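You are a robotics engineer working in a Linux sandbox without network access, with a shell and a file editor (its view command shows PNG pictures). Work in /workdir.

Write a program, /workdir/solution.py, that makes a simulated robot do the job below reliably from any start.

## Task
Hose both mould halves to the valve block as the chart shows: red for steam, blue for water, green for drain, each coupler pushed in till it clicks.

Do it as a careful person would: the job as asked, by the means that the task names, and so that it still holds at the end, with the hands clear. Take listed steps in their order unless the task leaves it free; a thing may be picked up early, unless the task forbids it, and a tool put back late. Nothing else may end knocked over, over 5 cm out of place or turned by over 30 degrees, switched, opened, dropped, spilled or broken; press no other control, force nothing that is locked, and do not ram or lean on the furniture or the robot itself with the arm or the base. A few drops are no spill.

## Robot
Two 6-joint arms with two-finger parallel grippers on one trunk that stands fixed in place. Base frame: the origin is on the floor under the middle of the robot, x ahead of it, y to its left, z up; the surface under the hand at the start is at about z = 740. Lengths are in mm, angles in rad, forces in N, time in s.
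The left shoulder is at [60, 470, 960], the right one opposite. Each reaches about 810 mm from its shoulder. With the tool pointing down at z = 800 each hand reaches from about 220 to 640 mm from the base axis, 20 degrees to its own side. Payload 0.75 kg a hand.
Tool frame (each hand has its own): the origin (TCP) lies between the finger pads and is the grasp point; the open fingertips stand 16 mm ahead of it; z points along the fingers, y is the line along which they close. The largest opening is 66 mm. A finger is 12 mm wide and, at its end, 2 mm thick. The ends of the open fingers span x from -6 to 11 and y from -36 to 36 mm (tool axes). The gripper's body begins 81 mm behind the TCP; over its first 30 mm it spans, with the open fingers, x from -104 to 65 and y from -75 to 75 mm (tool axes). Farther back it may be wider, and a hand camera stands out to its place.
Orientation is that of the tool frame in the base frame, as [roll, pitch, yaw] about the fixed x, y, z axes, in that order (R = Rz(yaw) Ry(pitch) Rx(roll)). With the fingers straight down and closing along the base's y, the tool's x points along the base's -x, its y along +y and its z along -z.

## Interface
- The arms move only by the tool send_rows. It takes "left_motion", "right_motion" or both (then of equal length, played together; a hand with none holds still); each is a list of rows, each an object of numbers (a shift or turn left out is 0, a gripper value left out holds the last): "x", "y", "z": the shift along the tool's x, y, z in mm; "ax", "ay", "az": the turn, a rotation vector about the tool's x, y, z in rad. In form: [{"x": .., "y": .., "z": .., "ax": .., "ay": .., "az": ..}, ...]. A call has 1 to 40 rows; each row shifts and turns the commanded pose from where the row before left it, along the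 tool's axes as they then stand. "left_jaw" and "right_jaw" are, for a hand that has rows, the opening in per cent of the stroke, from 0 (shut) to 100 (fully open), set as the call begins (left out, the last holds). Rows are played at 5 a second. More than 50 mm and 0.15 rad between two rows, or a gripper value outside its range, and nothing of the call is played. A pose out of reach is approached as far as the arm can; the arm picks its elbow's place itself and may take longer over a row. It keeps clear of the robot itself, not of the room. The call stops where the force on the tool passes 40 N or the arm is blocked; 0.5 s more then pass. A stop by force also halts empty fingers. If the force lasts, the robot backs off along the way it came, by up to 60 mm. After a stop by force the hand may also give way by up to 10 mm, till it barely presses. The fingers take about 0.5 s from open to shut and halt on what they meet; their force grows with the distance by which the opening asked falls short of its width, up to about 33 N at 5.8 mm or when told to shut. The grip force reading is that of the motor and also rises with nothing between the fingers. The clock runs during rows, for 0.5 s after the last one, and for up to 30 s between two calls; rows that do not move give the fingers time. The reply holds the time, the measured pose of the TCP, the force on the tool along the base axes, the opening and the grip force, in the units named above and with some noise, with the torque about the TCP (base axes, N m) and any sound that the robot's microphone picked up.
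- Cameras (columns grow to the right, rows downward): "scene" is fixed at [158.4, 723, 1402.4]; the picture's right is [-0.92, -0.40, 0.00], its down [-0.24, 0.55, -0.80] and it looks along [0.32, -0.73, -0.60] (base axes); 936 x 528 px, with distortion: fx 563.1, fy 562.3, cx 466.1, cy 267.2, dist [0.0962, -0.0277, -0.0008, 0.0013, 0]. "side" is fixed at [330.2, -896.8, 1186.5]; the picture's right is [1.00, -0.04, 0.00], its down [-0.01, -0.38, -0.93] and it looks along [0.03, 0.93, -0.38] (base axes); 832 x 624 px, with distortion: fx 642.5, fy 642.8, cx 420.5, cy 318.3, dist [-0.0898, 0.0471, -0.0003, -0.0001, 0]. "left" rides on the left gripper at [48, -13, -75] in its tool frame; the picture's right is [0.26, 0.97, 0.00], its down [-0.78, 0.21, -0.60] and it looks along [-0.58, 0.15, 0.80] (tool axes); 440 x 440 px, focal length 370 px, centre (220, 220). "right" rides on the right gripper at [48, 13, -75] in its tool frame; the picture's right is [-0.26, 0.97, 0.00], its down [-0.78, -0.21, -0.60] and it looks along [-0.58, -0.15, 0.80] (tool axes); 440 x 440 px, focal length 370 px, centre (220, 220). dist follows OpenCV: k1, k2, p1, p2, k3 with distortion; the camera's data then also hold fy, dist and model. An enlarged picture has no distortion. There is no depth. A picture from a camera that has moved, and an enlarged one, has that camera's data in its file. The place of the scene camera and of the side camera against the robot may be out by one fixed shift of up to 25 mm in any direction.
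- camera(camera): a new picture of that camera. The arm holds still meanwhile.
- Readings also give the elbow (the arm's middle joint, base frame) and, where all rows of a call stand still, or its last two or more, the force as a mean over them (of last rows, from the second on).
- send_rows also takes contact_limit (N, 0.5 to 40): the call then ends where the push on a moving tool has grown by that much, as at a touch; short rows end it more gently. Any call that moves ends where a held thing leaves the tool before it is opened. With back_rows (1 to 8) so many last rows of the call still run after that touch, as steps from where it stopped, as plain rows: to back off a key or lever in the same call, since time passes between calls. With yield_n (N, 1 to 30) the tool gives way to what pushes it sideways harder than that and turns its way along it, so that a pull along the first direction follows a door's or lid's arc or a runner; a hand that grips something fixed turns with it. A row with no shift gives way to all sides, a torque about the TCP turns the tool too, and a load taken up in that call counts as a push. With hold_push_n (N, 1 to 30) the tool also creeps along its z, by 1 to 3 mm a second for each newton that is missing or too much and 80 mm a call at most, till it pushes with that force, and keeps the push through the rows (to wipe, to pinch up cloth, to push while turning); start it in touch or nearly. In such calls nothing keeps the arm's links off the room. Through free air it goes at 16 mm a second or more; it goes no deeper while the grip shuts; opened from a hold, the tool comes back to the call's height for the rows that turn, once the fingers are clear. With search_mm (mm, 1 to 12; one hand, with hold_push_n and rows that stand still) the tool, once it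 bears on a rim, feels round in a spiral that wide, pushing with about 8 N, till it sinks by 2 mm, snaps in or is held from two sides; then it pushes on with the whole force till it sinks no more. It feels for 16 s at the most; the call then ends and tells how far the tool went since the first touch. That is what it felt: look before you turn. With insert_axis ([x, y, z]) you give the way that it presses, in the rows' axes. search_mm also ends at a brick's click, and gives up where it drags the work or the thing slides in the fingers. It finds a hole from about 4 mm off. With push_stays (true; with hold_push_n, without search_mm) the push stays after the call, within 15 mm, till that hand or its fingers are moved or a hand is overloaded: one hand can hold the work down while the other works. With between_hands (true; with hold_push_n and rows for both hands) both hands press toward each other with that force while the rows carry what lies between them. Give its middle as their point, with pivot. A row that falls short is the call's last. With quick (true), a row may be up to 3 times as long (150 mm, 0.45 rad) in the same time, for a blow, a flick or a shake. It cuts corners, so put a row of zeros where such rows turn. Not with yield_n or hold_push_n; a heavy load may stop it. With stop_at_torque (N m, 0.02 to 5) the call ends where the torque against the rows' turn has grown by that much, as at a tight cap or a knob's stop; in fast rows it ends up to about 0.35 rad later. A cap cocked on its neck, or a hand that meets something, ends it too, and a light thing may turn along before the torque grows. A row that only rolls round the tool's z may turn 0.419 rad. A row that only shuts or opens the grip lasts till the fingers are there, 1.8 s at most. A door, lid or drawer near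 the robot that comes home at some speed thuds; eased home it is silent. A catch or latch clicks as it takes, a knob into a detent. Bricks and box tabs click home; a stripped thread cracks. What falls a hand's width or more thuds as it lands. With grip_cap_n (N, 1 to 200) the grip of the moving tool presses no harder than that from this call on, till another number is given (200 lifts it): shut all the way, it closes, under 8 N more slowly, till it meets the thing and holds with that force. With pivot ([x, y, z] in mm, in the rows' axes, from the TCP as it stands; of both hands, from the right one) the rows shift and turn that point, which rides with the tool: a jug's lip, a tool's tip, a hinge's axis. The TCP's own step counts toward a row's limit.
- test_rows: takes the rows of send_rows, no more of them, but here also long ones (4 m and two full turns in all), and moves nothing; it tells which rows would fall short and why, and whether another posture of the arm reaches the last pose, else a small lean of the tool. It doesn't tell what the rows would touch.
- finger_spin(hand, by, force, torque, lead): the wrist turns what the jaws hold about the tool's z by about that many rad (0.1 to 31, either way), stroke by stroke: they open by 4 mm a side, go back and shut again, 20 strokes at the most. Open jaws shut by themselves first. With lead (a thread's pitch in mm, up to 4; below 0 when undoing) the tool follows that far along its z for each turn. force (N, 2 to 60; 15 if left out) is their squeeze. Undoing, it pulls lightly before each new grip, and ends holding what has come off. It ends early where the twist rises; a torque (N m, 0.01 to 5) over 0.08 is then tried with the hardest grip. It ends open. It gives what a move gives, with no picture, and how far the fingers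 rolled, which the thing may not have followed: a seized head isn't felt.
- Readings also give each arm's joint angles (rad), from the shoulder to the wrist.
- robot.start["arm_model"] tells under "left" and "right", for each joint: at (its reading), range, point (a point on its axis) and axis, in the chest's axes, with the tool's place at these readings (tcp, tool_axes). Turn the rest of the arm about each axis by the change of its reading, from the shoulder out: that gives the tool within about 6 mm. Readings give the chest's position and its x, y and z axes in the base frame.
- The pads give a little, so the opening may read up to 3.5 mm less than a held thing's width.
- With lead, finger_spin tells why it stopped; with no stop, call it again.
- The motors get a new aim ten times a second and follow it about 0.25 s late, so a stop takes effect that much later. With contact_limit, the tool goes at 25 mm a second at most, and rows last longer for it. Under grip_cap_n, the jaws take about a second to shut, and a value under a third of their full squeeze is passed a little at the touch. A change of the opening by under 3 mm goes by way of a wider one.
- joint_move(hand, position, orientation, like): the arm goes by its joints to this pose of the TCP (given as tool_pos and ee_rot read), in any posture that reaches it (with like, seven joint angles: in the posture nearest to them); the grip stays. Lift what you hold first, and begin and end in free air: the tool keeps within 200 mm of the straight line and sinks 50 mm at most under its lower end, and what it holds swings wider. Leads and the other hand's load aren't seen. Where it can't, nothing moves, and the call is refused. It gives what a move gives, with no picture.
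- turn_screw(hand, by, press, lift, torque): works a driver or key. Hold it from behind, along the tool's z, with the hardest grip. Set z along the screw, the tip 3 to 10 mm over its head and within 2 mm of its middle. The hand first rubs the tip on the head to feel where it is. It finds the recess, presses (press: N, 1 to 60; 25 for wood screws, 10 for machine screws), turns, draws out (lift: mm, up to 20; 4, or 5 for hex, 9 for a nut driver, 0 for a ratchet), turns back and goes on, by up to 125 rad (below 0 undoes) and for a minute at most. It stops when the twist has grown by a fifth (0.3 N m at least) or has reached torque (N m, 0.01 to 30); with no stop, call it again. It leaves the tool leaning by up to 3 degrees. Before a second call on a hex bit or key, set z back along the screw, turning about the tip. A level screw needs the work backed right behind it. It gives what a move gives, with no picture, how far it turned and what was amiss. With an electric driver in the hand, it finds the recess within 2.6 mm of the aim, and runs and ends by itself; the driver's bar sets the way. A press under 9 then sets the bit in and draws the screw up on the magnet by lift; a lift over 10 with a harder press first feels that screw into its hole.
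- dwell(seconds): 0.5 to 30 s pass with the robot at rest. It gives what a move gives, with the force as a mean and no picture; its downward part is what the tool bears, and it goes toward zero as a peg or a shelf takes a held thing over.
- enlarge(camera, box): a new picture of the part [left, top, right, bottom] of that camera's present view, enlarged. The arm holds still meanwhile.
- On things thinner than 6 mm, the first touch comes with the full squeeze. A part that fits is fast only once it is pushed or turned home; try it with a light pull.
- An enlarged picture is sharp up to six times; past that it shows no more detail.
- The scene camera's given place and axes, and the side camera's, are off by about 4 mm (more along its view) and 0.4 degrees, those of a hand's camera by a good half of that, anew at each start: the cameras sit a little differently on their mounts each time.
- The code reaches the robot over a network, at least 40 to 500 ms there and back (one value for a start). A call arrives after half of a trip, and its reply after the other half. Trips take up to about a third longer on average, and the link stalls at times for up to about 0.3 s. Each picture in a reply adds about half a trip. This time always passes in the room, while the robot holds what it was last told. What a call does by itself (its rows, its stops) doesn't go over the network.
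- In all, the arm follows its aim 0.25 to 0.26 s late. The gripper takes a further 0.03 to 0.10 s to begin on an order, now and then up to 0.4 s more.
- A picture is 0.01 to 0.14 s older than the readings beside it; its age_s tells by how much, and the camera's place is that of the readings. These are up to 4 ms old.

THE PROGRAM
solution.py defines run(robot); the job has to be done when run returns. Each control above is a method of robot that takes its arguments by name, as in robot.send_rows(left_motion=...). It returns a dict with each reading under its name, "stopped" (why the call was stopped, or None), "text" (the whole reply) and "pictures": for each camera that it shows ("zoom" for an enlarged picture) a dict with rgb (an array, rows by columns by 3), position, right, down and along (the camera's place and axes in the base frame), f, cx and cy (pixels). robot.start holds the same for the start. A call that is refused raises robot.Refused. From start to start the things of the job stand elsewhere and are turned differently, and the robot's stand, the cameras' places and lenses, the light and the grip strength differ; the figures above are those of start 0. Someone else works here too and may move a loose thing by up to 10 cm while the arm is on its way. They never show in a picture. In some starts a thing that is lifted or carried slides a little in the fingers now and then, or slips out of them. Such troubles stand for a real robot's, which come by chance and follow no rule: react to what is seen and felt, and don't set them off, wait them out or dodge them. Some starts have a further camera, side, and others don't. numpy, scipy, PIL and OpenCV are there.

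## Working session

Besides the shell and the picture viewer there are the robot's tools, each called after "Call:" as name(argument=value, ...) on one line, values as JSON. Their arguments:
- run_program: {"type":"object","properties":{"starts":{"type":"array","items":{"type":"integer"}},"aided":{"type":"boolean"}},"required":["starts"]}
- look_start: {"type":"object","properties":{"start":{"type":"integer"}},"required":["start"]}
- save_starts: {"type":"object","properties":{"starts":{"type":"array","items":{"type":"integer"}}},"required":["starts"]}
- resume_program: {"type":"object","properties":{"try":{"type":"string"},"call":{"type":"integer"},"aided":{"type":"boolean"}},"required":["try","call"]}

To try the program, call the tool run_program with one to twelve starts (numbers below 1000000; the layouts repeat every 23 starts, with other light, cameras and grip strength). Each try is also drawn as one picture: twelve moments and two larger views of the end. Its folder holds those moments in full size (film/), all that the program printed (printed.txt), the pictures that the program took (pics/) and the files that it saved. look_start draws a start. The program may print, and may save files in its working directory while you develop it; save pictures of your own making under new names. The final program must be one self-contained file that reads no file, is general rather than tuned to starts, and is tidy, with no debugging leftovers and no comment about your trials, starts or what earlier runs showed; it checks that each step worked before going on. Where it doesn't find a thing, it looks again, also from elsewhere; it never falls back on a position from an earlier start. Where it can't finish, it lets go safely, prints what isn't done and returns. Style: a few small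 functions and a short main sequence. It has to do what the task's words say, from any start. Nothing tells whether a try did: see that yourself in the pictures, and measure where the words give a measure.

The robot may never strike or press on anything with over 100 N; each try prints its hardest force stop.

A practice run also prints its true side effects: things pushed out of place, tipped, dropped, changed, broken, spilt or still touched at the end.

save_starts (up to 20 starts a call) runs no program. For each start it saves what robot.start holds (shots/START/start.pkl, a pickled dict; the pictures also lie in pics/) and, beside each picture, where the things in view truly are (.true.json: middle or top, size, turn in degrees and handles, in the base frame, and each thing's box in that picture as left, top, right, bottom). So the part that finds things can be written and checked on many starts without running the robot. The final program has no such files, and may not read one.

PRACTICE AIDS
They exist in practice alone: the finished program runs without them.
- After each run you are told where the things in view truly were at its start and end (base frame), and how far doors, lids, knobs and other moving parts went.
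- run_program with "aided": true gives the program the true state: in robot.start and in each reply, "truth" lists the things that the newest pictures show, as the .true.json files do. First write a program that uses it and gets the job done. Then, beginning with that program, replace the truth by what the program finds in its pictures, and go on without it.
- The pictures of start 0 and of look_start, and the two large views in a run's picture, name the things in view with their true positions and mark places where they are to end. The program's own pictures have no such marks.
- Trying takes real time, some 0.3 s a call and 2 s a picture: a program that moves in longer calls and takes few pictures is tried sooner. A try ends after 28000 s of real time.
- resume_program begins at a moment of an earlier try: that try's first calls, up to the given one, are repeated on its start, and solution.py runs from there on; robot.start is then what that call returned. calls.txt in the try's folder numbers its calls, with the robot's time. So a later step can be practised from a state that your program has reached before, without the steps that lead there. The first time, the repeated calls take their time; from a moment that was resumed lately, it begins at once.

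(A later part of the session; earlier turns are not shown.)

```bash
cd /workdir && cat src/b_bench.py src/d_main.py
```

```text
# ---------------------------------------------------------------- the row of ports

def port_name(port):
    return '%s at %s' % (COLOUR_NAMES[PORT_COLOUR[port]], GROUP_NAMES[port // 3])


def port_places(layout):
    """Middles and inward axes of the ports; layout is the row's x, y, yaw and each mould's departure from it."""
    x, y, yaw = (layout[:3] + np.array([layout[3:6], [0, 0, 0], layout[6:9]]))[PORT_BLOCK].T
    middle = np.array([260., 0, -260])[PORT_BLOCK]
    left = np.column_stack([-np.sin(yaw), np.cos(yaw), 0 * yaw])
    places = (np.column_stack([x, y, np.full(12, PORT_Z)]) + middle[:, None] * direction(layout[2] + np.pi / 2)
              + (PORT_ALONG - middle)[:, None] * left)
    return places, np.cross(left, UP)


class Row:
    """The ports as seen so far; fitting them to all sightings also calibrates the arms."""

    ARM_SPREAD = np.r_[np.radians([1.5, .4, .6, 3.5, 2, 2.5]), 3, 3, 4, np.radians([.3, .3, .3])]
    LAYOUT_SPREAD = np.array([100, 100, .3, 2, 2, .01, 2, 2, .01])

    def __init__(self, arms):
        self.arms, self.sightings, self.layout = arms, [], None
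        self.plugged, self.seats = set(), {}

    def add(self, view):
        for disc in find_discs(view):
            self.sightings.append((view.arm, view.q, disc.colour, (disc.at - view.eye) @ view.axes))

    def seen_at(self):
        return np.array([mapped(arm.camera_pose(q), seen) for arm, q, _, seen in self.sightings])

    def match(self, layout, points):
        colours = np.array([s[2] for s in self.sightings])
        gaps = norm(points[:, None] - port_places(layout)[0]) + 1e3 * (colours[:, None] != PORT_COLOUR)
        return gaps.argmin(1), gaps.min(1)

    def first_guess(self):
        points = self.seen_at()
        guesses = grid([np.median(points[:, 0])], range(-400, 400, 10), (-.3, -.15, 0, .15, .3), *[[0]] * 6)
        return min(guesses, key=lambda g: np.minimum(self.match(g, points)[1], 100).sum())

    def solve(self, tolerance):
        ports, gaps = self.match(self.layout, self.seen_at())
        owner = np.array([self.arms.index(s[0]) for s in self.sightings])
        q, seen = np.array([s[1] for s in self.sightings]), np.array([s[3] for s in self.sightings])
        spread = np.r_[self.ARM_SPREAD, self.ARM_SPREAD, self.LAYOUT_SPREAD]
        expected = np.r_[np.zeros(24), self.layout[:3], np.zeros(6)]

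        def misfit(x):
            places, errors = port_places(x[24:])[0], []
            for k, arm in enumerate(self.arms):
                use = (owner == k) & (gaps < tolerance)
                cameras = arm.camera_pose(q[use], x[12 * k:12 * k + 12])
                model = np.einsum('nk,nkj->nj', places[ports[use]] - cameras[:, :3, 3], cameras[:, :3, :3])
                ratio = seen[use, 2:] / model[:, 2:]
                aside = (model * ratio - seen[use])[:, :2] / (.15 + .001 * seen[use, 2:])
                errors += [aside.ravel(), (ratio.ravel() - 1) / .015]
            errors = np.concatenate(errors)
            return np.r_[errors / (1 + (errors * 4 / tolerance) ** 2) ** .25, (x - expected) / spread]

        x = np.r_[self.arms[0].errors, self.arms[1].errors, self.layout]
        x = least_squares(misfit, x, x_scale=spread, max_nfev=20, xtol=1e-4).x
        self.arms[0].errors, self.arms[1].errors, self.layout = x[:12], x[12:24], x[24:]
        self.places, self.axes = port_places(self.layout)

    def refit(self):
        """Returns which ports have been seen where the fit has them."""
        if len(self.sightings) < 6:
            return set()
        if self.layout is None:
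            self.layout = self.first_guess()
            self.solve(100)
        self.solve(30)
        self.solve(8)
        ports, gaps = self.match(self.layout, self.seen_at())
        return set(ports[gaps < 12])

    def local(self, points):
        """Coordinates into the face, to the left of the row's middle, and above the floor."""
        return (points - [*self.layout[:2], 0]) @ turn(self.layout[2] * UP)

    def place(self, into, left):
        return turn(self.layout[2] * UP) @ [into, left, AXIS_Z] + [*self.layout[:2], 0]

    def coupler(self, port):
        """The coupler that is home in this port."""
        return Part(PORT_COLOUR[port], self.places[port] - (TIP - NIPPLE) * self.axes[port], self.axes[port], 1)

    def intrusion(self, points):
        """How deep any of these points is in the moulds or the valve block."""
        into, left, z = self.local(points).T
        top = TABLE + np.where(abs(left) < 150, 113, 93)
        return max(0, np.minimum.reduce([into + 2, 353 - abs(left), top - z]).max())

    def cramped(self, point):
        """Whether fingers that go down here would come too near the face or a plugged coupler."""
        into, left, _ = self.local(point)
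        beside_coupler = any(abs(left - PORT_ALONG[port]) < 32 for port in self.plugged)
        return into > -45 and abs(left) < 385 or into > -62 and beside_coupler

    def outside(self, port):
        """A place along the row beyond all plugged hoses, on this port's side."""
        side = np.sign(PORT_ALONG[port])
        return side * (max([260, *side * PORT_ALONG[list(self.plugged)]]) + 115)


# ---------------------------------------------------------------- the job

def connect_end(row, hose, job, parts, whim):
    """Take a free coupler to its port, or to a place from where that can be done."""
    other = row.local(max((part.at for part in parts), key=lambda at: norm(at - job.part.at)))[1]
    job, view = hover(row, job)
    arm, left = job.arm, PORT_ALONG[job.port]
    try:
        take(row, job, view, whim)
        draw_out(arm)
        if job.direct:
            seat(row, arm, job.port)
            row.plugged.add(job.port)
            hose.open.remove(job.port)
            hose.spot, hose.failures, hose.picks = row.place(-120, np.clip(other, left - 320, left + 320)), 0, 2
            log('DONE', job.port)  #D
        else:
            put_down(row, arm, hose, left + 45 * np.sign(left), 500)
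            hose.failures, hose.picks = hose.failures + 1, 2
    except Trouble:
        import sys; log('TROUBLE', sys.exc_info()[1])  #D
        hose.spot = (hose.spot + arm.hand[:3, 3]) / 2 * [1, 1, 0] + AXIS_Z * UP
        if arm.held:
            put_down(row, arm, hose, row.outside(job.port), 40)
        raise
    finally:
        let_go(arm)


def advance(row, hoses, hose):
    """The next step with this hose: lay it out if it lies badly, else connect an end."""
    def whim():
        return CHANCE.uniform(0, .06 * hose.failures)

    untouched, hose.untouched = hose.untouched, False
    found = look_for(row, hoses, hose)
    parts = [part for part, _ in found]
    hose.spot = np.mean([part.at for part in parts], 0)
    job = plan(row, [(part, port, cost + 10 * whim()) for part, port, cost in choose_ports(row, hose, found)])
    ready = hose.picks > 0 and not crossed(parts) and not row.cramped(job.part.at + GRIP_ALONG * job.part.axis)
    log('STATE', hose.picks, job.direct, [mess for _, mess in found], row.local(job.part.at), ready, hose.layings)  #D
    if not ready and hose.layings < 3:
        grip = choose_hose_grip(row, hose, parts)
        if grip.cost > 1.2 and untouched:      # another hose lies over it and goes first
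            hoses.sort(key=lambda other: other is hose)
            log('POSTPONED')  #D
            return
        if grip.cost < 3:
            hose.layings, hose.picks = hose.layings + 1, 0
            hose.picks = int(lay_out(row, hose, grip))
            return
    hose.layings, hose.picks = 0, hose.picks - 1
    connect_end(row, hose, job, parts, whim)


def inspect(row, hoses):
    """Look at the plugged ports again, note how far each coupler stands out and reopen the bare ones."""
    row.seats = {}
    for group in np.arange(12).reshape(4, 3).tolist():
        point = row.places[group[1]] - 20 * row.axes[group[1]]
        arm = row.arms[int(point[1] < 0)]
        heading = direction(.5 * bearing(point - arm.shoulder))
        view = look_at(row, arm, point, (hand_axes(heading, pitch) for pitch in (.1, .3, .5)), 220)
        for port in sorted(row.plugged.intersection(group)):
            if not bare(view, row.places[port]):
                row.seats[port] = standing_out(row, view, port)
                continue
            log('BARE', port)  #D
            hose = next(hose for hose in hoses if port in hose.ports)
            row.plugged.remove(port)
            hose.open, hose.spot, hose.picks = sorted(hose.open + [port]), row.place(-60, PORT_ALONG[port]), 1
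        keep(view, 'check', [row.seats[port].part for port in group if port in row.seats])  #D
    for arm in row.arms:
        arm.popped = False


def make_sure(row, hoses):
    """Push home the couplers that stand out, and look again."""
    inspect(row, hoses)
    for tolerance in (1.5, LOOSE_SEAT):
        proud = [port for port, seat in row.seats.items() if seat.out > tolerance]
        for port in proud:
            log('AGAIN', port)  #D
            with suppress(Trouble):
                push_again(row, port, row.seats[port].part)
        if proud:
            inspect(row, hoses)


def connect_all(row):
    hoses = find_hoses(row, survey(row))
    for _ in range(90):
        hose = None
        try:
            if len(row.plugged) == 12 or any(arm.popped for arm in row.arms):
                make_sure(row, hoses)
            waiting = [hose for hose in hoses if hose.open and hose.failures < 16]
            if not waiting:
                return
            hose = min(waiting, key=lambda hose: hose.failures // 8)
            advance(row, hoses, hose)
        except (Trouble, ValueError) as trouble:
            log('FAILED', hose and hose.open, trouble)  #D
            if hose:
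                hose.failures += 1
                print('%s: %s.' % (hose.name, trouble))


def report(row):
    for port in range(12):
        if port not in row.plugged:
            print('Not done: %s is not connected.' % port_name(port))
        elif port in row.seats and row.seats[port].out > LOOSE_SEAT:
            print('Not done: %s is not fully home.' % port_name(port))


def run(robot):
    row = Row([Arm(robot, 'left'), Arm(robot, 'right')])
    try:
        connect_all(row)
    except (Trouble, robot.Refused) as trouble:
        print('Stopped early: %s.' % trouble)
    for arm in row.arms:
        with suppress(Trouble, robot.Refused):
            park([arm])
    report(row)
```

```bash
cd /workdir && sed -n 1,420p src/c_skills.py
```

```text
# ---------------------------------------------------------------- looking

class Hose:
    """A hose, the ports it has still to go to (from left to right) and where its free couplers are expected."""

    def __init__(self, ports, spot):
        self.colour, self.ports, self.open = PORT_COLOUR[ports[0]], ports, list(ports)
        self.name = '%s hose %s' % (COLOUR_NAMES[self.colour], 'AB'[ports[0] // 6])
        self.spot, self.failures = spot, 0
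        self.picks = int(5 in ports or 6 in ports)     # tries at a coupler before the hose is laid out
        self.layings = 0                               # how often in a row it was laid out
        self.untouched = True

    @property
    def loose(self):
        return len(self.open) == 2

    @property
    def anchor(self):
        """The port of a half plugged hose."""
        return sum(self.ports) - self.open[0]


def move_both(arms, poses):
    rows = [arm.rows_to(arm.joints_for(T), 48.) for arm, T in zip(arms, poses)]
    count = min(40, max(map(len, rows)) + 1)
    motions = {arm.side + '_motion': (own + STILL * count)[:count] for arm, own in zip(arms, rows)}
    reply = arms[0].robot.send_rows(**motions)
    for arm in arms:
        arm.note(reply)
        if reply['stopped'] or 'out of reach' in reply['text']:
            arm.reset_aim()


def travel(arm, T, after=0):
    """Move the open hand through free air; a hose that hangs on it and holds it back is tipped off."""
    for yaw in (0, 1.2, -1.2):
        with suppress(Trouble):
            return arm.move(T, jaw=66, after=after)
        x, y, z = arm.hand[:3, 3]
        tipped = pose([x - 20, y, max(z, TABLE + 110)], hand_axes(direction(yaw), .9))
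        log('TIP OFF')  #D
        with suppress(Trouble):
            arm.move(tipped, step=20, jaw=30, after=2, touching=True)
            arm.move(shifted(tipped, [-40, 0, 110]), step=20, touching=True)
    raise Trouble('the hand is held back')


def park(arms):
    for arm in arms:
        if not arm.parked:
            travel(arm, pose([300, 440 * arm.sign, 1000], hand_axes(direction(0))))
            arm.parked = True


def make_room(row, arm):
    park(other for other in row.arms if other is not arm)


def look_at(row, arm, point, orientations, distance):
    """A picture of the point, with the first orientation of the hand that is well within reach."""
    ahead = mapped(arm.mount, distance * unit(np.array([0, -.22, 1])))
    poses = (pose(point - axes @ ahead, axes) for axes in orientations)
    make_room(row, arm)
    travel(arm, min(poses, key=lambda T: strain(row, arm, T, 10)), after=1)
    return arm.look()


def survey(row):
    """Pictures from above along the whole bench, then of the ports from near and askew."""
    arms, views = row.arms, []

    def look_from(*stations):
        move_both(arms, [pose(p, hand_axes(direction(yaw), pitch, roll)) for p, yaw, pitch, roll in stations])
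        for arm in arms:
            views.append(arm.look())
            row.add(views[-1])

    for x, pitch in ((320, 0), (370, .25), (260, 0)):
        for y in (100, 280, 460):
            look_from(([x, y, 1000], 0, pitch, 0), ([x, y - 520, 1000], 0, pitch, 0))
        row.layout = None
        seen = row.refit()
        log('first seen', len(seen))  #D
        if len(seen) >= 8:
            break
    else:
        raise Trouble('the ports are not to be seen')
    for ports, yaw, pitch, roll in (((1, 10), .55, .15, 0), ((4, 10), -.5, .3, 0), ((1, 7), 0, .4, .3)):
        stations = []
        for arm, port in zip(arms, ports):
            heading = row.layout[2] + yaw * arm.sign
            stations.append((row.places[port] - 135 * direction(heading) + 85 * UP, heading, pitch, -roll * arm.sign))
        look_from(*stations)
    seen = row.refit()
    log('survey', sorted(seen), row.layout, *[np.r_[np.degrees(a.errors[:6]), a.errors[6:9]] for a in arms])  #D
    for view in views:
        view.place()
    return views


def free_couplers(row, view, level=AXIS_Z):
    for port in row.plugged:
        view.paint(row.places[port] - np.outer((5, 28), row.axes[port]), 12, UNSEEN)
    return [part for part in find_couplers(view, level) if row.intrusion(part.at[None]) < 5]


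def laid_flat(view, part):
    """From afar the height is unsure, so the coupler is taken to lie on the table."""
    middle, tip = view.on_level(view.pixel(np.array([part.at, part.at + TIP * part.axis])), AXIS_Z)
    return part._replace(at=middle, axis=unit(tip - middle))


def find_hoses(row, views):
    """Of the two hoses of each colour, the left one goes to mould A."""
    parts = [laid_flat(view, part) for view in views for part in free_couplers(row, view) if part.quality > .4]
    hoses = []
    for ports in HOSE_ORDER:
        side = np.sign(PORT_ALONG[ports[0]])
        places = np.array([part.at for part in parts if part.colour == PORT_COLOUR[ports[0]]]).reshape(-1, 3)
        out = side * row.local(places)[:, 1]
        if len(out) and (np.ptp(out) > 150 or out.max() > 0):
            spot = places[out > out.max() - 100].mean(0)
        else:
            spot = row.place(-100, 280 * side)
        hoses.append(Hose(ports, spot))
        log('hose', ports, spot)  #D
    return hoses


def overview(row, point, yaw):
    """A picture with the point just clear of the fingertips, as nearly from above as the reach allows."""
    arm = row.arms[int(point[1] < 0)]
    axes = (hand_axes(direction(.6 * bearing(point - arm.shoulder) + yaw), pitch) for pitch in np.arange(0, .6, .1))
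    return look_at(row, arm, point, axes, 300)


# Where to look for a hose at first: shift ahead, shift to the left, turn of the hand.
NEARBY = ((0, 0, 0), (-30, 40, -.7), (-30, -40, .7), (-130, 0, 0))


def search_places(row, hose):
    for ahead, left, yaw in NEARBY:
        yield hose.spot + [ahead, left, 0], yaw
    places = [row.place(*place) for place in grid((-90, -230), range(-480, 481, 160))]
    for place in sorted(places, key=lambda place: norm(place - hose.spot)):
        if hose.loose or norm(place - row.places[hose.anchor]) < 480:
            yield place, CHANCE.uniform(-.3, .3)


def belongs(row, hoses, hose, part):
    """Whether a free coupler can be this hose's rather than that of the other hose of its colour."""
    rival = min((norm(other.spot - part.at) for other in hoses
                 if other is not hose and other.colour == hose.colour and other.open), default=np.inf)
    if part.colour != hose.colour:
        return False
    if hose.loose:
        return rival > min(120, norm(hose.spot - part.at))
    return rival > norm(hose.spot - part.at) and norm(row.places[hose.anchor] - part.at) < 490


def look_for(row, hoses, hose):
    """The hose's free couplers, each with the clutter round it."""
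    found = []
    for count, (point, yaw) in enumerate(search_places(row, hose)):
        view = overview(row, point, yaw)
        parts = [laid_flat(view, part) for part in free_couplers(row, view)]
        keep(view, 'over', parts)  #D
        found += [(part, clutter(view, part, grasp_pose(part, .35, 0), 18))
                  for part in parts if belongs(row, hoses, hose, part)]
        found.sort(key=lambda pair: -pair[0].quality)
        found = [(part, mess) for k, (part, mess) in enumerate(found)
                 if all(norm(part.at - better.at) > 17 for better, _ in found[:k])]
        if sum(part.quality > .4 for part, _ in found) >= len(hose.open) or found and count >= 2:
            return found[:len(hose.open)]
    raise Trouble('no free coupler is to be seen')


# ---------------------------------------------------------------- planning

GRIP_ALONG = 4.                      # where the fingers take a coupler
JAW = 26.
HAND_CORNERS = np.vstack([grid((-104, -20, 65), (-70, 0, 70), [-81]), grid((-12, 12), (-28, 28), [-30]),
                          grid((-6, 6), (-14, 14), [14])])

Job = namedtuple('Job', 'cost arm part port pitch rolls direct')


def grasp_pose(part, pitch, roll, along=GRIP_ALONG):
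    axes = hand_axes(part.axis, pitch, roll)
    T = pose(part.at + along * part.axis - 7 * axes[:, 2], axes)
    lowest = min((T @ [x, y, 16, 1])[2] for x in (-6, 6) for y in (-10, 10))
    return backed(T, max(0, TABLE + .5 - lowest) / -axes[2, 2])


def offer_pose(held, place, axis, roll, gap):
    """The hand's pose that has the coupler on this axis, its tip `gap` short of the place."""
    left = unit(np.array([0, 1., 0]) - held.axis[1] * held.axis)
    coupler_axes = np.array([held.axis, left, np.cross(held.axis, left)])
    axes = turn(roll * axis) @ np.column_stack([axis, *across(axis)]) @ coupler_axes
    return pose(place - gap * axis - axes @ (held.at + TIP * held.axis), axes)


def strain(row, arm, T, margin=0):
    """By how much a pose is out of reach or runs the hand into the work or the robot's own stand."""
    crowding = 260 - .9 * max(0, T[2, 3] - 830) - backed(T, 120)[0, 3]
    stretch = norm(arm.to_wrist(T)) - REACH
    return max(0, stretch + margin) + max(0, crowding + margin) + row.intrusion(mapped(T, HAND_CORNERS))


def offer_roll(row, arm, held, port, slack=0):
    """The least roll with which the arm can push the coupler home, or None."""
    for roll in (0, .15, -.15, .3, -.3, .45, -.45, .55, -.55):
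        if strain(row, arm, offer_pose(held, row.places[port], row.axes[port], roll, -NIPPLE)) <= slack:
            return roll


def choose_ports(row, hose, found):
    """Coupler, port and cost. Left goes to left, and a hose is pulled rather than pushed along."""
    if len(found) == 2:
        left = across(unit(found[0][0].axis + found[1][0].axis + .1 * row.axes[0]))[0]
        found = sorted(found, key=lambda pair: -pair[0].at @ left)
        return [(part, port, 3 * mess + side * (part.at - row.places[port])[1] / 100)
                for (part, mess), port, side in zip(found, hose.open, (1, -1))]
    part = found[0][0]
    return [(part, min(hose.open, key=lambda port: norm(row.places[port] - part.at)), 0)]


def plan(row, choices):
    """The easiest way to take one of the couplers, if possible so that it can go straight to its port."""
    jobs = []
    for part, port, cost in choices:
        for arm in row.arms:
            for pitch in (.35, .45, .25, .55, .15, 0, -.2, -.4):
                strains = {roll: strain(row, arm, grasp_pose(part, pitch, roll)) for roll in (0, .15, -.15, .3, -.3)}
                least = min(strains.values())
                rolls = [roll for roll in strains if strains[roll] == least]
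                held = Part(part.colour, np.array([0, 0, 7.]), part.axis @ hand_axes(part.axis, pitch), 0)
                offer = offer_roll(row, arm, held, port) if pitch > 0 else None
                bend = min(arm.bend(grasp_pose(part, pitch, 0)),
                           arm.bend(offer_pose(held, row.places[port], row.axes[port], 0, 0)))
                effort = (2 * abs(pitch - .35) + 2 * abs(rolls[0]) + least / 2 + (4 if offer is None else abs(offer))
                          + 6 * max(0, .25 - bend) + abs(row.places[port][1] - arm.shoulder[1]) / 1000)
                jobs.append(Job(cost + effort, arm, part, port, pitch, rolls, offer is not None and least < 10))
    job = min(jobs, key=lambda job: job.cost)
    log('PLAN', job.arm.side, job.port, job.part, job.pitch, job.rolls, job.direct, job.cost)  #D
    return job


# ---------------------------------------------------------------- picking

def in_hand(arm, part):
    T = arm.hand
    return part._replace(at=(part.at - T[:3, 3]) @ T[:3, :3], axis=part.axis @ T[:3, :3])


def in_room(arm, held):
    T = arm.hand
    return held._replace(at=mapped(T, held.at), axis=T[:3, :3] @ held.axis)


def look_closely(row, arm, part):
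    view = arm.look()
    parts = [p for p in free_couplers(row, view, part.at[2]) if p.colour == part.colour and norm(p.at - part.at) < 45]
    seen = min(parts, key=lambda p: norm(p.at - part.at) - 30 * p.quality, default=None)
    log('close', part, seen)  #D
    keep(view, 'close', [seen])  #D
    return view, seen


def hover(row, job):
    """Go above the coupler and look; plan anew while it lies otherwise than was thought."""
    for _ in range(3):
        T = grasp_pose(job.part, job.pitch, job.rolls[0])
        if strain(row, job.arm, T) > 20:
            raise Trouble('the coupler is out of reach')
        make_room(row, job.arm)
        T = backed(T, 70)
        job.arm.move(*[shifted(T, 50 * UP)][:int(norm((T - job.arm.hand)[:2, 3]) > 120)], T, jaw=66, after=1)
        view, seen = look_closely(row, job.arm, job.part)
        if seen is None:
            break
        if norm(seen.at - job.part.at) < 15 and seen.axis @ job.part.axis > .95:
            return job._replace(part=seen), view
        job = plan(row, [(seen, job.port, 0)])
    raise Trouble('the coupler is not where it was')


def way_in(view, job, whim):
    """Roll and place of the grip, and a spot nearby where shut fingers can go down between the other hoses."""
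    part = job.part
    roll, along = min(grid(job.rolls, (GRIP_ALONG, -2, 8)), key=lambda option: (
        clutter(view, part, grasp_pose(part, job.pitch, *option), 18)
        + .3 * abs(option[0]) + .01 * abs(option[1] - GRIP_ALONG) + whim()))
    T = backed(grasp_pose(part, job.pitch, roll, along), 22)
    entry = min(grid((0, -8, 8, -16, 16), np.arange(-32, 33, 4)) @ np.array([part.axis, across(part.axis)[0]]),
                key=lambda shift: clutter(view, part, shifted(T, shift), 8) + norm(shift) / 400 + whim() / 2)
    log('way in', roll, along, entry, clutter(view, part, grasp_pose(part, job.pitch, roll, along), 18), clutter(view, part, T, 8), clutter(view, part, shifted(T, entry), 8))  #D
    return roll, along, entry


def part_hoses(arm, above, entry):
    """Go down between the other hoses with shut fingers and push them off the coupler."""
    arm.move(backed(shifted(above, entry), 30), jaw=2, after=1)
    arm.move(backed(shifted(above, entry), 10))
    arm.move(shifted(above, entry))
    if entry.any():
        arm.move(above)
    arm.grip(JAW)


def lower(arm, T):
    """Lower the fingers astride a coupler, working them off other hoses; returns how far they stay short."""
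    for jaw, by in ((JAW, 0), (21, 4), (JAW + 4, 8)):
        arm.move(backed(T, -by), step=8, jaw=jaw, after=1, touching=True)
        short = (T - arm.hand)[:3, 3] @ T[:3, 2]
        if short < 2.5 or arm.force[2] > 18:
            break
    if by and short < 1 or arm.force[2] > 18:
        arm.move(backed(T, max(0, short - 1)), touching=True)
    return short


def take(row, job, view, whim):
    """Bring the fingers down on both sides of the coupler and shut them."""
    arm, part = job.arm, job.part
    roll, along, entry = way_in(view, job, whim)
    part_hoses(arm, backed(grasp_pose(part, job.pitch, roll, along), 22), entry)
    seen = look_closely(row, arm, part)[1]
    if seen and norm(seen.at - part.at) > 20:
        raise Trouble('the coupler was pushed aside')
    part = seen if seen and seen.quality > .3 else part
    T = grasp_pose(part, job.pitch, roll, along)
    if abs((T - arm.hand)[:3, 3] @ T[:3, 1]) > 4:
        arm.move(backed(T, 26))
    arm.move(backed(T, 13))
    short = lower(arm, T)
    if 5.5 < short < 14:               # a finger rests on another hose, so it pushes the coupler away from that
        aside = min(np.outer((13, -13), T[:3, 1]), key=lambda by: clutter(view, part, shifted(T, 1.3 * by), 7) + whim())
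        log('ASIDE', aside, short)  #D
        arm.move(backed(T, short + 1), jaw=JAW, touching=True)
        T, part = shifted(T, aside), part._replace(at=part.at + aside)
        arm.move(backed(T, short + 1), step=8, touching=True)
        short = lower(arm, T)
    if short > 6:
        raise Trouble('something is in the way of the fingers')
    arm.grip(0)
    if not 14.5 < arm.width < 20.5:
        raise Trouble('the fingers closed on %.0f mm, which is no coupler' % arm.width)
    held = in_hand(arm, part)
    log('held', held)  #D
    arm.held = held._replace(at=held.at * [1, 0, 1], axis=unit(held.axis * [1, 0, 1]))


def draw_out(arm):
    """Draw the held coupler out from under other hoses and lift it."""
    clear = shifted(arm.hand, 6 * UP - 18 * in_room(arm, arm.held).axis)
    arm.move(clear, shifted(clear, 22 * UP), step=20, after=1)
    find_held(arm, arm.look())


def find_held(arm, view):
    """See how the coupler lies in the hand now, as it may slide or swing, and that no other hose is caught with it."""
    held = arm.held
    pivot = (PAD - held.at) @ held.axis
    swing, slide, sink = grid(np.arange(-.6, .61, .1), np.arange(-12, 13, 2), (-3, 0, 3)).T
    axes = Rotation.from_rotvec(swing[:, None] * [0, 1, 0]).apply(held.axis)
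    at = held.at + pivot * held.axis + (slide - pivot)[:, None] * axes + sink[:, None] * UP
    T = arm.hand
    guesses = in_room(arm, held), likeliest(view, held.colour, mapped(T, at), axes @ T[:3, :3].T)
    fits = (fit(view, coupler_outline, guess, 3, .15, .1, (3, 2, 1, .6)) for guess in guesses)
    part = max(fits, key=lambda p: p.quality)
    along, around = grid(np.arange(2, 19, 2), np.linspace(-.8, .8, 9)).T
    top = view.colours(view.pixel(surface(part.at, part.axis, view.eye, along, around, np.array([9.4]))[0]))
    covered = ~np.isin(top, (PLAIN, BRASS, held.colour))
    log('find held', in_hand(arm, part), 'was', held, 'covered', covered.mean(), guesses[1].quality)  #D
    keep(view, 'held', [part])  #D
    if covered.mean() > .15:
        raise Trouble('another hose is caught in the fingers')
    if part.quality < .25:
        raise Trouble('the coupler cannot be made out between the fingers')
    arm.held = in_hand(arm, part)
    along = (PAD - arm.held.at) @ arm.held.axis
    log('   grip', along, (arm.held.at + along * arm.held.axis)[2])  #D
    if not -11 < along < 13 or (arm.held.at + along * arm.held.axis)[2] > 15:
        raise Trouble('the coupler has slid in the fingers')


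def carry(row, arm, goal):
    """Over the other hoses and clear of the face."""
    high = [shifted(T, (TABLE + 110 - T[2, 3]) * UP + min(0, -70 - row.local(T[:3, 3])[0]) * row.axes[0])
            for T in (arm.hand, goal)]
    arm.pull(*high, goal, step=35)


def put_down(row, arm, hose, left, farthest):
    """Lay the coupler down facing the ports, on the way to this place along the row."""
    here = in_room(arm, arm.held).at * [1, 1, 0] + AXIS_Z * UP
    way = row.place(-100, left) - here
    for length in np.linspace(min(farthest, norm(way)), 0, 12):
        hose.spot = here + length * unit(way)
        T = offer_pose(arm.held, hose.spot + 12 * UP, row.axes[0], 0, -TIP)
        if strain(row, arm, T) == 0:
            break
    log('PUT DOWN', hose.spot)  #D
    if farthest > 60:
        carry(row, arm, T)
    else:
        arm.move(shifted(T, 20 * UP), T, step=20, touching=True)


def let_go(arm, jaw=30):
    """Open and rise; if something holds the hand back, try again to one side."""
    arm.held = None
    for aside in ([0, 0, 0], [-40, 0, 0], [0, 40, 0], [0, -80, 0]):
        T = backed(shifted(arm.hand, aside), 35)
        try:
            return arm.move(T, shifted(T, max(20, TABLE + 150 - T[2, 3]) * UP), jaw=jaw, before=2)
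```

```bash
cd /workdir && sed -n 421,900p src/c_skills.py
```

```text
        except Trouble:
            jaw = 66


# ---------------------------------------------------------------- laying a hose out

LEANS = sorted(grid(np.linspace(-.5, .5, 7), np.linspace(-.5, .5, 7), [0]), key=norm)

# A way to take a hose: the hand's pose, the hose round it as traced from `eye`, and its length up to the coupler.
Grip = namedtuple('Grip', 'cost arm pose path eye length')
NO_GRIP = Grip(np.inf, None, None, None, None, 0)


def crossed(parts):
    """Whether the legs of a hose cross just behind its couplers."""
    gap = parts[-1].at - parts[0].at
    return norm(gap) < 70 and gap @ (parts[-1].axis - parts[0].axis) > .4 * norm(gap)


def laying_place(row, hose):
    """Where along the row to lay a hose: beyond the plugged ones, as far as its own plugged end allows."""
    left = row.outside(hose.ports[0])
    if hose.loose:
        return left
    whim = CHANCE.uniform(-1, 1) * min(70, 15 * hose.failures)
    return np.clip(left, PORT_ALONG[hose.anchor] - 215, PORT_ALONG[hose.anchor] + 215) + whim


def within_reach(row, arm, left):
    return np.clip(left, *row.local(arm.shoulder)[1] + np.array([-470, 470]))


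def hose_grips(row, view, hose, part, wanted):
    """The ways in which the hose behind this coupler might be taken."""
    path, left = trace(view, part), laying_place(row, hose)
    keep(view, 'hose', [part], path)  #D
    detour = {arm: min(.7, abs(left - within_reach(row, arm, left)) / 100) for arm in row.arms}
    covered = ~np.isin(view.colours(view.pixel(path)), (part.colour, PLAIN, UNSEEN))
    along, aside = grid(np.arange(-8, 9, 2), np.arange(-18, 19, 2)).T
    for k in range(3, len(path) - 2):
        axis = unit(path[k - 2] - path[k + 2])
        seen = view.colours(view.pixel(path[k] + np.outer(along, axis) + np.outer(aside, across(axis)[0])))
        mess = (seen != part.colour)[abs(aside) < 3].mean() + (seen != PLAIN)[abs(aside) > 7].mean()
        cost = (abs(k * PACE - wanted) / 100 + .4 * hose.loose * abs(axis @ unit(hose.spot - path[k]))
                + 5 * mess + 1.5 * covered[max(0, k - 6):k + 7].any() + 3 * row.cramped(path[k]))
        for way, pitch, roll in grid((1, -1)[:1 + hose.loose], (0, .25, -.25, .5, -.5), (0, .25, -.25)):
            T = backed(grasp_pose(Part(part.colour, path[k], way * axis, 0), pitch, roll, 0), 1)
            for arm in row.arms:
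                twist = abs(arm.twist(T))
                effort = .5 * abs(pitch) + 1.5 * abs(roll) + .05 * twist + 3 * max(0, twist - 2.8) + detour[arm]
                yield Grip(cost + effort + strain(row, arm, T, 3) / 5, arm, T, path[k - 2:k + 3], view.eye, k * PACE)


def choose_hose_grip(row, hose, parts):
    """A loose hose is taken in the middle of its bend, a half plugged one behind its free coupler."""
    wanted = HOSE_LENGTH / 2 if hose.loose else 50 + CHANCE.uniform(0, min(100, 20 * hose.failures))
    axis = unit(sum(part.axis for part in parts) + .01 * row.axes[0])
    point = hose.spot - .65 * wanted * axis
    arm = row.arms[int(point[1] < 0)]
    forward = axis * np.sign(axis @ (point - arm.shoulder))
    view = look_at(row, arm, point, (hand_axes(forward, pitch) for pitch in np.arange(-.4, .6, .1)), 340)
    for port in row.plugged:           # no trace is to stray onto a plugged hose of the same colour
        if PORT_COLOUR[port] == hose.colour:
            view.paint(trace(view, row.coupler(port))[:14 if port in hose.ports else 24], 7, BRASS)
    grips = [grip for part in parts for grip in hose_grips(row, view, hose, part, wanted)]
    _g = min(grips, key=lambda grip: grip.cost, default=Grip(np.inf, arm, np.eye(4), 0, 0, 0)); log('HOSE GRIP', _g.arm.side, _g.cost, _g.pose[:3, 3], _g.pose[:3, 2], float(_g.length))  #D
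    return min(grips, key=lambda grip: grip.cost + CHANCE.uniform(0, .05 * hose.failures), default=NO_GRIP)


def sight_hose(hose, grip):
    """The grip's pose set right by two near pictures, as the hose may hang in the air over others."""
    arm, T, path = grip.arm, grip.pose, grip.path
    sight, lefts = grip.eye - path[2], across(unit(path[2:] - path[:-2]))[0]
    height, error = grid(np.arange(0, 65, 2), np.arange(-8, 9)).T
    shifts = np.outer(height, sight / sight[2]) + np.outer(error, lefts[1])
    aside = np.arange(-8.75, 9, .5)
    bands = shifts[:, None, None] + path[1:-1, None] + aside[:, None] * lefts[:, None]
    match = -(height + 3 * abs(error)) / 2000
    for side in (22, -22):
        arm.move(shifted(backed(T, 85), side * T[:3, 1]), jaw=JAW, after=1)
        view = arm.look()
        match += ((view.colours(view.pixel(bands)) == hose.colour) == (abs(aside) < 5)).mean((1, 2)) / 2
        _views = locals().get('_views', []) + [view]  #D
    best = match.argmax()
    log('sight hose', height[best], error[best], match[best])  #D
    for view in _views: keep(view, 'sight', [], bands[best][:, [8, 27]].reshape(-1, 3))  #D
    if match[best] < .7:
        raise Trouble('the hose is not where it was')
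    return shifted(T, shifts[best] - min(height[best], 6) * UP)


def take_hose(arm, hose, T):
    arm.move(backed(T, 60), backed(T, 42))
    arm.move(backed(T, 25))
    arm.move(T, step=10, touching=True)
    arm.grip(0)
    view = arm.look()
    seen = view.colours(view.pixel(mapped(arm.hand, grid((-18, -14, -10, 10, 14, 18), (-2, 0, 2), (8, 11)))))
    log('hose colour', (seen == hose.colour).mean(), np.isin(seen, list(COLOUR_NAMES)).mean())  #D
    keep(view, 'gripped', [], mapped(arm.hand, grid((-18, -10, 10, 18), (-2, 2), (8, 11))))  #D
    if not 2.5 < arm.width < 12 or (seen == hose.colour).sum() < np.isin(seen, list(COLOUR_NAMES)).sum() / 3:
        raise Trouble('the fingers did not close on the hose')


def swing(row, hose, grip, point, yaw):
    """Take the held hose to a point, as far as a plugged end allows and leaning as the reach asks."""
    if not hose.loose:
        anchor = row.coupler(hose.anchor).at - TAIL * row.axes[hose.anchor]
        point = anchor + unit(point - anchor) * min(norm(point - anchor), .85 * (HOSE_LENGTH - grip.length))
    point, arm = np.maximum(point, [215, -np.inf, 0]), grip.arm
    poses = (pose(point, turn(lean) @ hand_axes(direction(yaw))) for lean in LEANS)
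    arm.pull(min(poses, key=lambda T: strain(row, arm, T, 8)), step=25)
    if arm.width < 2:
        raise Trouble('the hose slipped out of the fingers')


def lay_out(row, hose, grip):
    """Lift the hose clear of the others and lay it down where it is free; returns whether it then lies ready.

    The legs of a loose hose are set down side by side, and only then does the hand turn as it first was to them.
    """
    make_room(row, grip.arm)
    arm, start, wanted = grip.arm, sight_hose(hose, grip), laying_place(row, hose)
    left = within_reach(row, arm, wanted)
    near = min(grip.length, HOSE_LENGTH - grip.length)
    hang = HOSE_LENGTH - near if hose.loose else near
    yaw = bearing(-start[:3, 0])
    askew = np.clip(wrapped(yaw - bearing(hose.spot - start[:3, 3])), -2.2, 2.2) * hose.loose
    square = np.sign(askew) * np.pi / 2
    foot, top, reach = start[:3, 3] - (0 if hose.loose else 25) * row.axes[0], hang + 90, TAIL + .9 * near
    log('askew', askew)  #D
    try:
        take_hose(arm, hose, start)
        hose.spot = (hose.spot + foot) / 2 * [1, 1, 0] + AXIS_Z * UP
        for height in np.linspace(20, top + TABLE + 18 - foot[2], 4):
            swing(row, hose, grip, foot + height * UP, yaw)
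        snap(arm)  #D
        hose.spot = row.place(-85, left)
        swing(row, hose, grip, row.place(-120, left) + top * UP, row.layout[2] + square)
        for angle, heading in ((1.2, square), (.8, square), (.4, (square + askew) / 2), (0, askew)):
            below = row.place(-85 - reach * np.cos(angle), left)
            swing(row, hose, grip, below + (22 + reach * np.sin(angle)) * UP, row.layout[2] + heading)
        snap(arm)  #D
    except Trouble:
        if arm.width > 2 and arm.hand[2, 3] > TABLE + 80:
            arm.move(shifted(arm.hand, (TABLE + 80 - arm.hand[2, 3]) * UP), step=25, touching=True)
        raise
    finally:
        let_go(arm)
    return hang < HOSE_LENGTH / 2 + 50 and (abs(left - wanted) < 60 or not hose.loose)


# ---------------------------------------------------------------- seating

def tip_offset(arm, place, axis):
    """The held coupler's tip against a port: depth, to the left, upward."""
    part = in_room(arm, arm.held)
    offset = np.array([axis, *across(axis)]) @ (part.at + TIP * part.axis - place)
    log('   tip', offset, 'angle', np.degrees(np.array(across(axis)) @ part.axis))  #D
    return offset


def sight_port(view, colour, place, axis):
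    disc = fit(view, disc_outline, Part(colour, place, axis, 0), .05, .002, .002, (4, 2, 1))
    log('port', disc.at - place, disc.quality)  #D
    return disc.at if disc.quality > .25 and norm(disc.at - place) < 5 else place


def press(arm, poses, force, point):
    """Go through these poses while the soft joints wind up to give the force at the point."""
    def windup(force):
        return arm.jacobian(arm.q).T @ np.r_[force, np.cross(point - poses[0][:3, 3], force)] / 1000 / STIFFNESS

    ahead = arm.sag + arm.way * arm.drag * np.sign(force[0]) + windup(force)
    sideways = windup(np.cross(UP, unit(force)))
    relief = (np.clip(ahead[0], -.122, .122) - ahead[0]) / sideways[0]    # the first joint must not wind up too far
    ahead += relief * sideways
    log('PUSH', force[0], relief)  #D
    text = arm.send([row for T in poses for row in arm.rows_to(arm.joints_for(T) + ahead, 30.)])[0]
    if norm(force) > 24 and norm(arm.force) < 12:
        log('GAVE UP')  #D
        arm.drop_aim()
    return text


def relax(arm):
    return arm.send(arm.rows_to(arm.q, 45.))[0]


def shove(arm, place, axis, roll, force):
    """Push the held coupler into its port, with a slight twist to and fro where the force is moderate."""
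    twists = .1 * np.sign(place[1] - arm.shoulder[1]) * np.array([0, 1, 1, 0] if 20 < force < 40 else [0])
    depth = max(tip_offset(arm, place, axis)[0], 8)
    poses = [offer_pose(arm.held, place, axis, roll + twist, -depth) for twist in twists]
    return press(arm, poses, force * axis, place)


def push_home(arm, place, axis, roll):
    """Push harder and harder till the latch clicks; without a click, a light pull decides."""
    heard = ''
    for force in (15, 22, 27, 32, 38, 44, 50):
        heard += shove(arm, place, axis, roll, force)
        depth = tip_offset(arm, place, axis)[0]
        if 'snap' in heard or depth < 4 or depth > 20 or -axis @ arm.force > 35:
            break
    if 'snap' in heard:
        shove(arm, place, axis, roll, 22)
    heard += relax(arm)
    if 'snap' in heard or depth < 4:
        return 'snap' in heard
    press(arm, [arm.hand], -10 * axis, place)
    relax(arm)
    find_held(arm, arm.look())
    return tip_offset(arm, place, axis)[0] > 13


def seat(row, arm, port):
    """Line the held coupler up with its port by sight and push it in."""
    place, axis = row.places[port], row.axes[port]

    def roll():
        best = offer_roll(row, arm, arm.held, port, 4)
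        if best is None:
            raise Trouble('the port is out of reach with this grip')
        return best

    carry(row, arm, offer_pose(arm.held, place, axis, roll(), 42))
    for nudge in ((0, 0), (0, 0), (0, 1.5), (1.5, -.8), (-1.5, -.8)):
        for gap in (30, 20):
            arm.pull(offer_pose(arm.held, place, axis, roll(), gap), after=int(gap == 20))
        view = arm.look()
        find_held(arm, view)
        aim, lean = sight_port(view, arm.held.colour, place, axis) + nudge @ np.array(across(axis)), roll()
        for gap in (13, 7, 3, 2, 1):
            arm.move(offer_pose(arm.held, aim, axis, lean, gap))
            if norm(tip_offset(arm, aim, axis)[1:]) < .6 and gap <= 3:
                break
        arm.move(offer_pose(arm.held, aim, axis, lean, -5), step=4, touching=True)
        if push_home(arm, aim, axis, lean):
            return
        log('NO CLICK')  #D
        arm.move(offer_pose(arm.held, aim, axis, lean, 12), step=8)
    raise Trouble('the coupler does not click in')


Seat = namedtuple('Seat', 'part out')                  # a plugged coupler and how far it is from home
LOOSE_SEAT = 2.5


def bare(view, place):
    """Whether the hole of the port at this place is to be seen."""
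    return any(norm(np.cross(unit(disc.at - view.eye), place - view.eye)) < 10 for disc in find_discs(view))


def standing_out(row, view, port):
    (colour, home, axis, _), place = row.coupler(port), row.places[port]
    along, aside = grid(np.arange(-4, 15), np.arange(-3, 4)).T
    at = home - np.outer(along, axis) + np.outer(aside, across(axis)[0])
    guess = likeliest(view, colour, at, np.tile(axis, (len(at), 1)))
    part = fit(view, coupler_outline, guess, .05, .01, .01, (3, 2, 1))
    out = (sight_port(view, colour, place, axis) - part.at) @ axis - (TIP - NIPPLE)
    log('CHECK', port, out, (home - part.at) @ axis, guess.quality, part)  #D
    return Seat(part, out if part.quality > .3 else 0)


def push_again(row, port, part):
    """Take hold of a coupler that stands out of its port and push it the rest of the way."""
    job = plan(row, [(part, port, 0)])
    arm, T = job.arm, grasp_pose(part, job.pitch, job.rolls[0], 0)
    make_room(row, arm)
    try:
        arm.move(shifted(backed(T, 70), 50 * UP), backed(T, 70), backed(T, 45), jaw=JAW + 4)
        arm.move(backed(T, 25))
        arm.move(T, step=8, touching=True)
        arm.grip(0)
        if 14.5 < arm.width < 20.5:
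            arm.held = in_hand(arm, part)
            for force in (22, 27):
                shove(arm, row.places[port], row.axes[port], job.rolls[0], force)
            relax(arm)
    finally:
        let_go(arm)
```

```bash
cd /workdir && ls runs | tail -14 && python3 w/ev.py runs/026_*206* && python3 w/ev.py runs/026_*214* && python3 w/ev.py runs/026_*202* && python3 w/ev.py runs/026_*179*
```

```text
024_start179
025_start173
026_start168
026_start173
026_start179
026_start196
026_start198
026_start202
026_start204
026_start206
026_start207
026_start209
026_start213
026_start214
026_start206  r6@1pp!p ok; r9@8 r9@9pp!p ok; r10@15Lr196 r7@23~pp!p ok; r10@29pp!p ok; r11@34Lr189 r8@42pp!p ok; r11@47ppp!p ok; l5@52pp!p ok; l2@59pp!p ok; l1@64Ll231 X(fingers did no); l1@70Ll231 X(fingers did no); l1@76Ll231 X(fingers did no); l1@82~_ X(hose is caught); l1@87Ll189 l4@95~pp!p ok; l1@100pp!p ok; l0@105Ll203 l3@113~pp!p ok; l0@118pp!p ok;
026_start214  r6@1(relay)_ l6@6~pp!p ok; r9@11ppp!p ok; r10@18Lr217 r7@26~pp!p ok; r10@33~ X(something is i); r10@38~ppp!p ok; l8@50/45Ll196 r11@57Lr189^32 r11@67pp!p ok; r8@72~ppp!p ok; l5@77/15pp!p ok; l2@82pppp<N_ X(has slid in fi); l2@89~a_ X(has slid in fi); l2@94Ll56 l2@101pp!p ok; l1@106Ll196 l4@114/25pp!p ok; l1@119pp!p ok; l3@124Ll154(later); l3@127Ll154^14 l3@135~pp!p ok; l0@140pppp!p ok;
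026_start202  r6@1(relay)_ l6@6pp!p ok; r9@11a X(something is i); r9@14a X(something is i); r9@17Lr84ORJ r9@26~pp!p ok; r10@32Lr196 r7@40/55pp!p ok; r10@46 X(is not where i); r10@48 X(is not where i); r10@50Lr98ORJ X(no free is to ); X(no free is to ); X(no free is to ); X(no free is to ); X(no free is to ); X(no free is to ); l8@155Lr189 r8@163pp!p ok; r11@169pp!p ok; l5@174/25pp!p ok; l2@179pp!p ok; l1@184Ll196 l4@192/25pp!p ok; l1@199ppp!p ok; l0@206Ll182^14 l3@214/25ppp!p ok; l0@220ppppp!p ok; r10@228/55~_ X(has slid in fi); r10@232/45Lr98ORJ r10@239~pp!p ok; AGAIN7 l7@247/45pp
026_start179  r6@1(relay)_ l6@6pp!p ok; r9@11a X(something is i); r9@14a X(something is i); r9@17Lr84 X(hose is caught); r9@24Lr98 X(hose is caught); r9@32/55Lr84^8ORJ r9@40~pp!p ok; l7@46/45Lr196 r7@54/55pp!p ok; r10@60~pp!p ok; l8@67Lr196 r8@75ppp!p ok; r11@80pp!p ok; l5@85/25~pp!p ok; l2@90pp!p ok; l1@95Ll196 l4@103/25pp!p ok; l1@110ppp!p ok; l0@117Ll182^10 l3@125/25pp!p ok; l0@130ppp!p ok;
```

```bash
cd /workdir && cat src/debug.py && cat build.sh && cat w/sheet.py
```

```text
import numpy as np, cv2, time, json
np.set_printoptions(precision=2, suppress=True, linewidth=250)
_log = open('log.txt', 'w'); _moves = open('moves.jsonl', 'w'); _n = [0]
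def _s(x):
    if isinstance(x, tuple) and hasattr(x, 'quality'): return '<%s %s %s q%.2f>' % (' RBG'[x.colour], np.round(x.at, 1), np.round(x.axis, 2).tolist(), x.quality)
    if isinstance(x, list): return '[' + ', '.join(map(_s, x)) + ']'
    if isinstance(x, float): return '%.2f' % x
    return str(x)
def log(*a): print(*map(_s, a), file=_log, flush=True)
def log_reply(arm, r):
    known = ('t:', 'left_', 'right_', 'chest', 'left joints', 'right joints', 'stops so')
    arm.last = r
    log(arm.side[0], 't', r['t'], 'at', arm.hand[:3, 3].round(1), 'lag', ((arm.aim - arm.q) * 1e3).round().astype(int), 'F', np.array(r[arm.side + '_force']), 'w', arm.width, *[l for l in r['text'].split('\n') if not l.startswith(known)])
def log_move(arm, T, start, goal, way):
    d = difference(arm.hand, T)
    log('   off', d[:3].round(1), np.degrees(d[3:]).round(1))
    print(json.dumps(dict(side=arm.side, t=arm.last['t'], held=bool(arm.held), stopped=bool(arm.last['stopped']), **{k: np.round(v, 5).tolist() for k, v in dict(start=start, goal=goal, q=arm.q, aim=arm.aim, way0=way, way=arm.way, drag=arm.drag, sag=arm.sag, off=d).items()})), file=_moves, flush=True)
def keep(view, tag, parts=(), path=()):
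    im = np.ascontiguousarray(view.rgb[:, :, ::-1])
    for p in parts:
        if p is None: continue
        a0, a1 = view.pixel(np.array([p.at, p.at + 35.5 * p.axis])).astype(int).tolist()
        cv2.line(im, a0, a1, (255, 255, 255), 1); cv2.circle(im, a0, 3, (255, 255, 255), -1)
    for q in path: cv2.circle(im, view.pixel(q).round().astype(int).tolist(), 1, (255, 255, 255), -1)
    _n[0] += 1; cv2.imwrite('k%03d_%s.jpg' % (_n[0], tag), im); log('PIC', _n[0], tag)
def snap(arm):
    _n[0] += 1; cv2.imwrite('k%03d_scene.jpg' % _n[0], np.ascontiguousarray(arm.robot.camera(camera='scene')['pictures']['scene']['rgb'][:, :, ::-1])); log('PIC', _n[0], 'scene')
#!/bin/bash
cd /workdir
if [ "$1" = final ]; then cat src/a_core.py src/b_bench.py src/c_skills.py src/d_main.py | grep -v '#D$' > solution.py
else cat src/debug.py src/a_core.py src/b_bench.py src/c_skills.py src/d_main.py > solution.py; fi
python3 -m py_compile solution.py && wc -l solution.py
import sys, glob, cv2, numpy as np, os
def sheet(files, out, cols=4, size=440):
    ims=[]
    for f in files:
        im=cv2.imread(f) if isinstance(f,str) else f
        s=size/max(im.shape[:2]); im=cv2.resize(im,None,fx=s,fy=s,interpolation=cv2.INTER_CUBIC if s>1 else cv2.INTER_AREA)
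        b=np.zeros((size,size,3),np.uint8); b[:im.shape[0],:im.shape[1]]=im[:size,:size]
        if isinstance(f,str): cv2.putText(b,os.path.basename(f)[:-4],(5,15),0,.5,(255,0,255),1)
        ims.append(b)
    while len(ims)%cols: ims.append(np.zeros_like(ims[0]))
    cv2.imwrite(out,np.vstack([np.hstack(ims[i:i+cols]) for i in range(0,len(ims),cols)]))
if __name__=='__main__':
    sheet(sys.argv[4:],sys.argv[1],int(sys.argv[2]),int(sys.argv[3]))
```

```bash
cd /workdir/runs/026_start206 && awk '/PIC 64 /,/PIC 70 /' log.txt | cut -c1-220; ls k06[4-9]* k07* k08[0-7]*; python3 ../../w/sheet.py /tmp/s.jpg 4 400 k06[4-9]* k07[0-5]*
```

```text
PIC 64 over
PLAN left 1 <B [371.4  67.  749.5] [0.96, 0.28, 0.0] q0.56> 0.35 [0, 0.15, -0.15, 0.30, -0.30] True -1.06
STATE 0 True [0.00, 0.15] [-151.86   86.48  749.5 ] False 0
l t 384.80 at [ 299.9  441.3 1000. ] lag [  9  -1  -3 -18   6  16] F [ 4.5 -1.   2.5] w 66.00
   off [-0.1  1.3 -0. ] [-1.2 -0.4  0.2]
r t 388.50 at [192.8   3.3 987.9] lag [ -1  -7  15   7 -13   1] F [ -3.4 -11.3  -2.8] w 66.00
   off [-2.   2.4 -3.8] [-1.2 -0.8  0.3]
PIC 65 hose
PIC 66 hose
HOSE GRIP left 0.84 [239.95 -45.08 758.46] [-0.24  0.07 -0.97] 231.00
r t 392.90 at [ 298.  -438.2  999.9] lag [  1  -7   9 -18  -6   3] F [6.  1.9 1.9] w 66.00
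   off [-2.   1.8 -0.1] [ 1.2 -0.7 -0.2]
l t 396.90 at [262.  -30.8 837.4] lag [-5  4 -2  8 -1 -3] F [-3.4  5.6  1.6] w 26.10
   off [-4.3 -1.  -3.4] [ 1.7 -1.2  0.5]
l t 398.20 at [251.2 -59.1 837.8] lag [-1 -1  3 11 -2  1] F [-7.  16.2  0.1] w 26.10
   off [-2.8 12.9 -3. ] [ 0.  -0.1 -0. ]
sight hose 2 0 0.86
PIC 67 sight
PIC 68 sight
askew -0.78
l t 399.60 at [249.2 -45.1 790.8] lag [  1 -18  19  10  -9  -7] F [ 3.6 -8.8 -0.8] w 26.10
   off [-0.2  2.6 -8.4] [0.8 0.4 0. ]
l t 400.40 at [246.7 -46.3 784.7] lag [  3 -30  17  10  -9  -8] F [  8.3 -16.5  -2.9] w 26.10
   off [1.3 0.2 2. ] [-0.1 -0.   0.2]
l t 401.90 at [240.1 -47.8 767. ] lag [ 1  6 12 13 -3 -9] F [ 0.4 -1.   1.9] w 26.10
   off [ 0.7 -3.   8.5] [-0.9 -0.6 -0. ]
l t 403.10 at [238.7 -46.2 764.3] lag [ 1  1 10 10 -6 -6] F [-5.2 13.1  2.9] w 0.00
hose colour 0.17 0.17
PIC 69 gripped
l t 406.00 at [244.9 -49.  889.7] lag [ -4 -28   0  11  -1  -2] F [ 0.1 -0.9 -4.9] w 30.00
   off [-1.8 -0.5 -0.3] [ 0.1 -0.1 -0. ]
FAILED [1, 4] the fingers did not close on the hose
l t 407.70 at [310.3  54.2 950.5] lag [ -5 -18   8  -1  -4  -6] F [  5.8 -11.1   0.7] w 66.00
   off [-0.8  0.8  3.1] [-0.3 -0.2 -0.3]
PIC 70 over
k064_over.jpg
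k065_hose.jpg
k066_hose.jpg
k067_sight.jpg
k068_sight.jpg
k069_gripped.jpg
k070_over.jpg
k071_hose.jpg
k072_hose.jpg
k073_sight.jpg
k074_sight.jpg
k075_gripped.jpg
k076_over.jpg
k077_hose.jpg
k078_hose.jpg
k079_sight.jpg
k080_sight.jpg
k081_gripped.jpg
k082_over.jpg
k083_close.jpg
k084_close.jpg
k085_held.jpg
k086_over.jpg
k087_over.jpg
```

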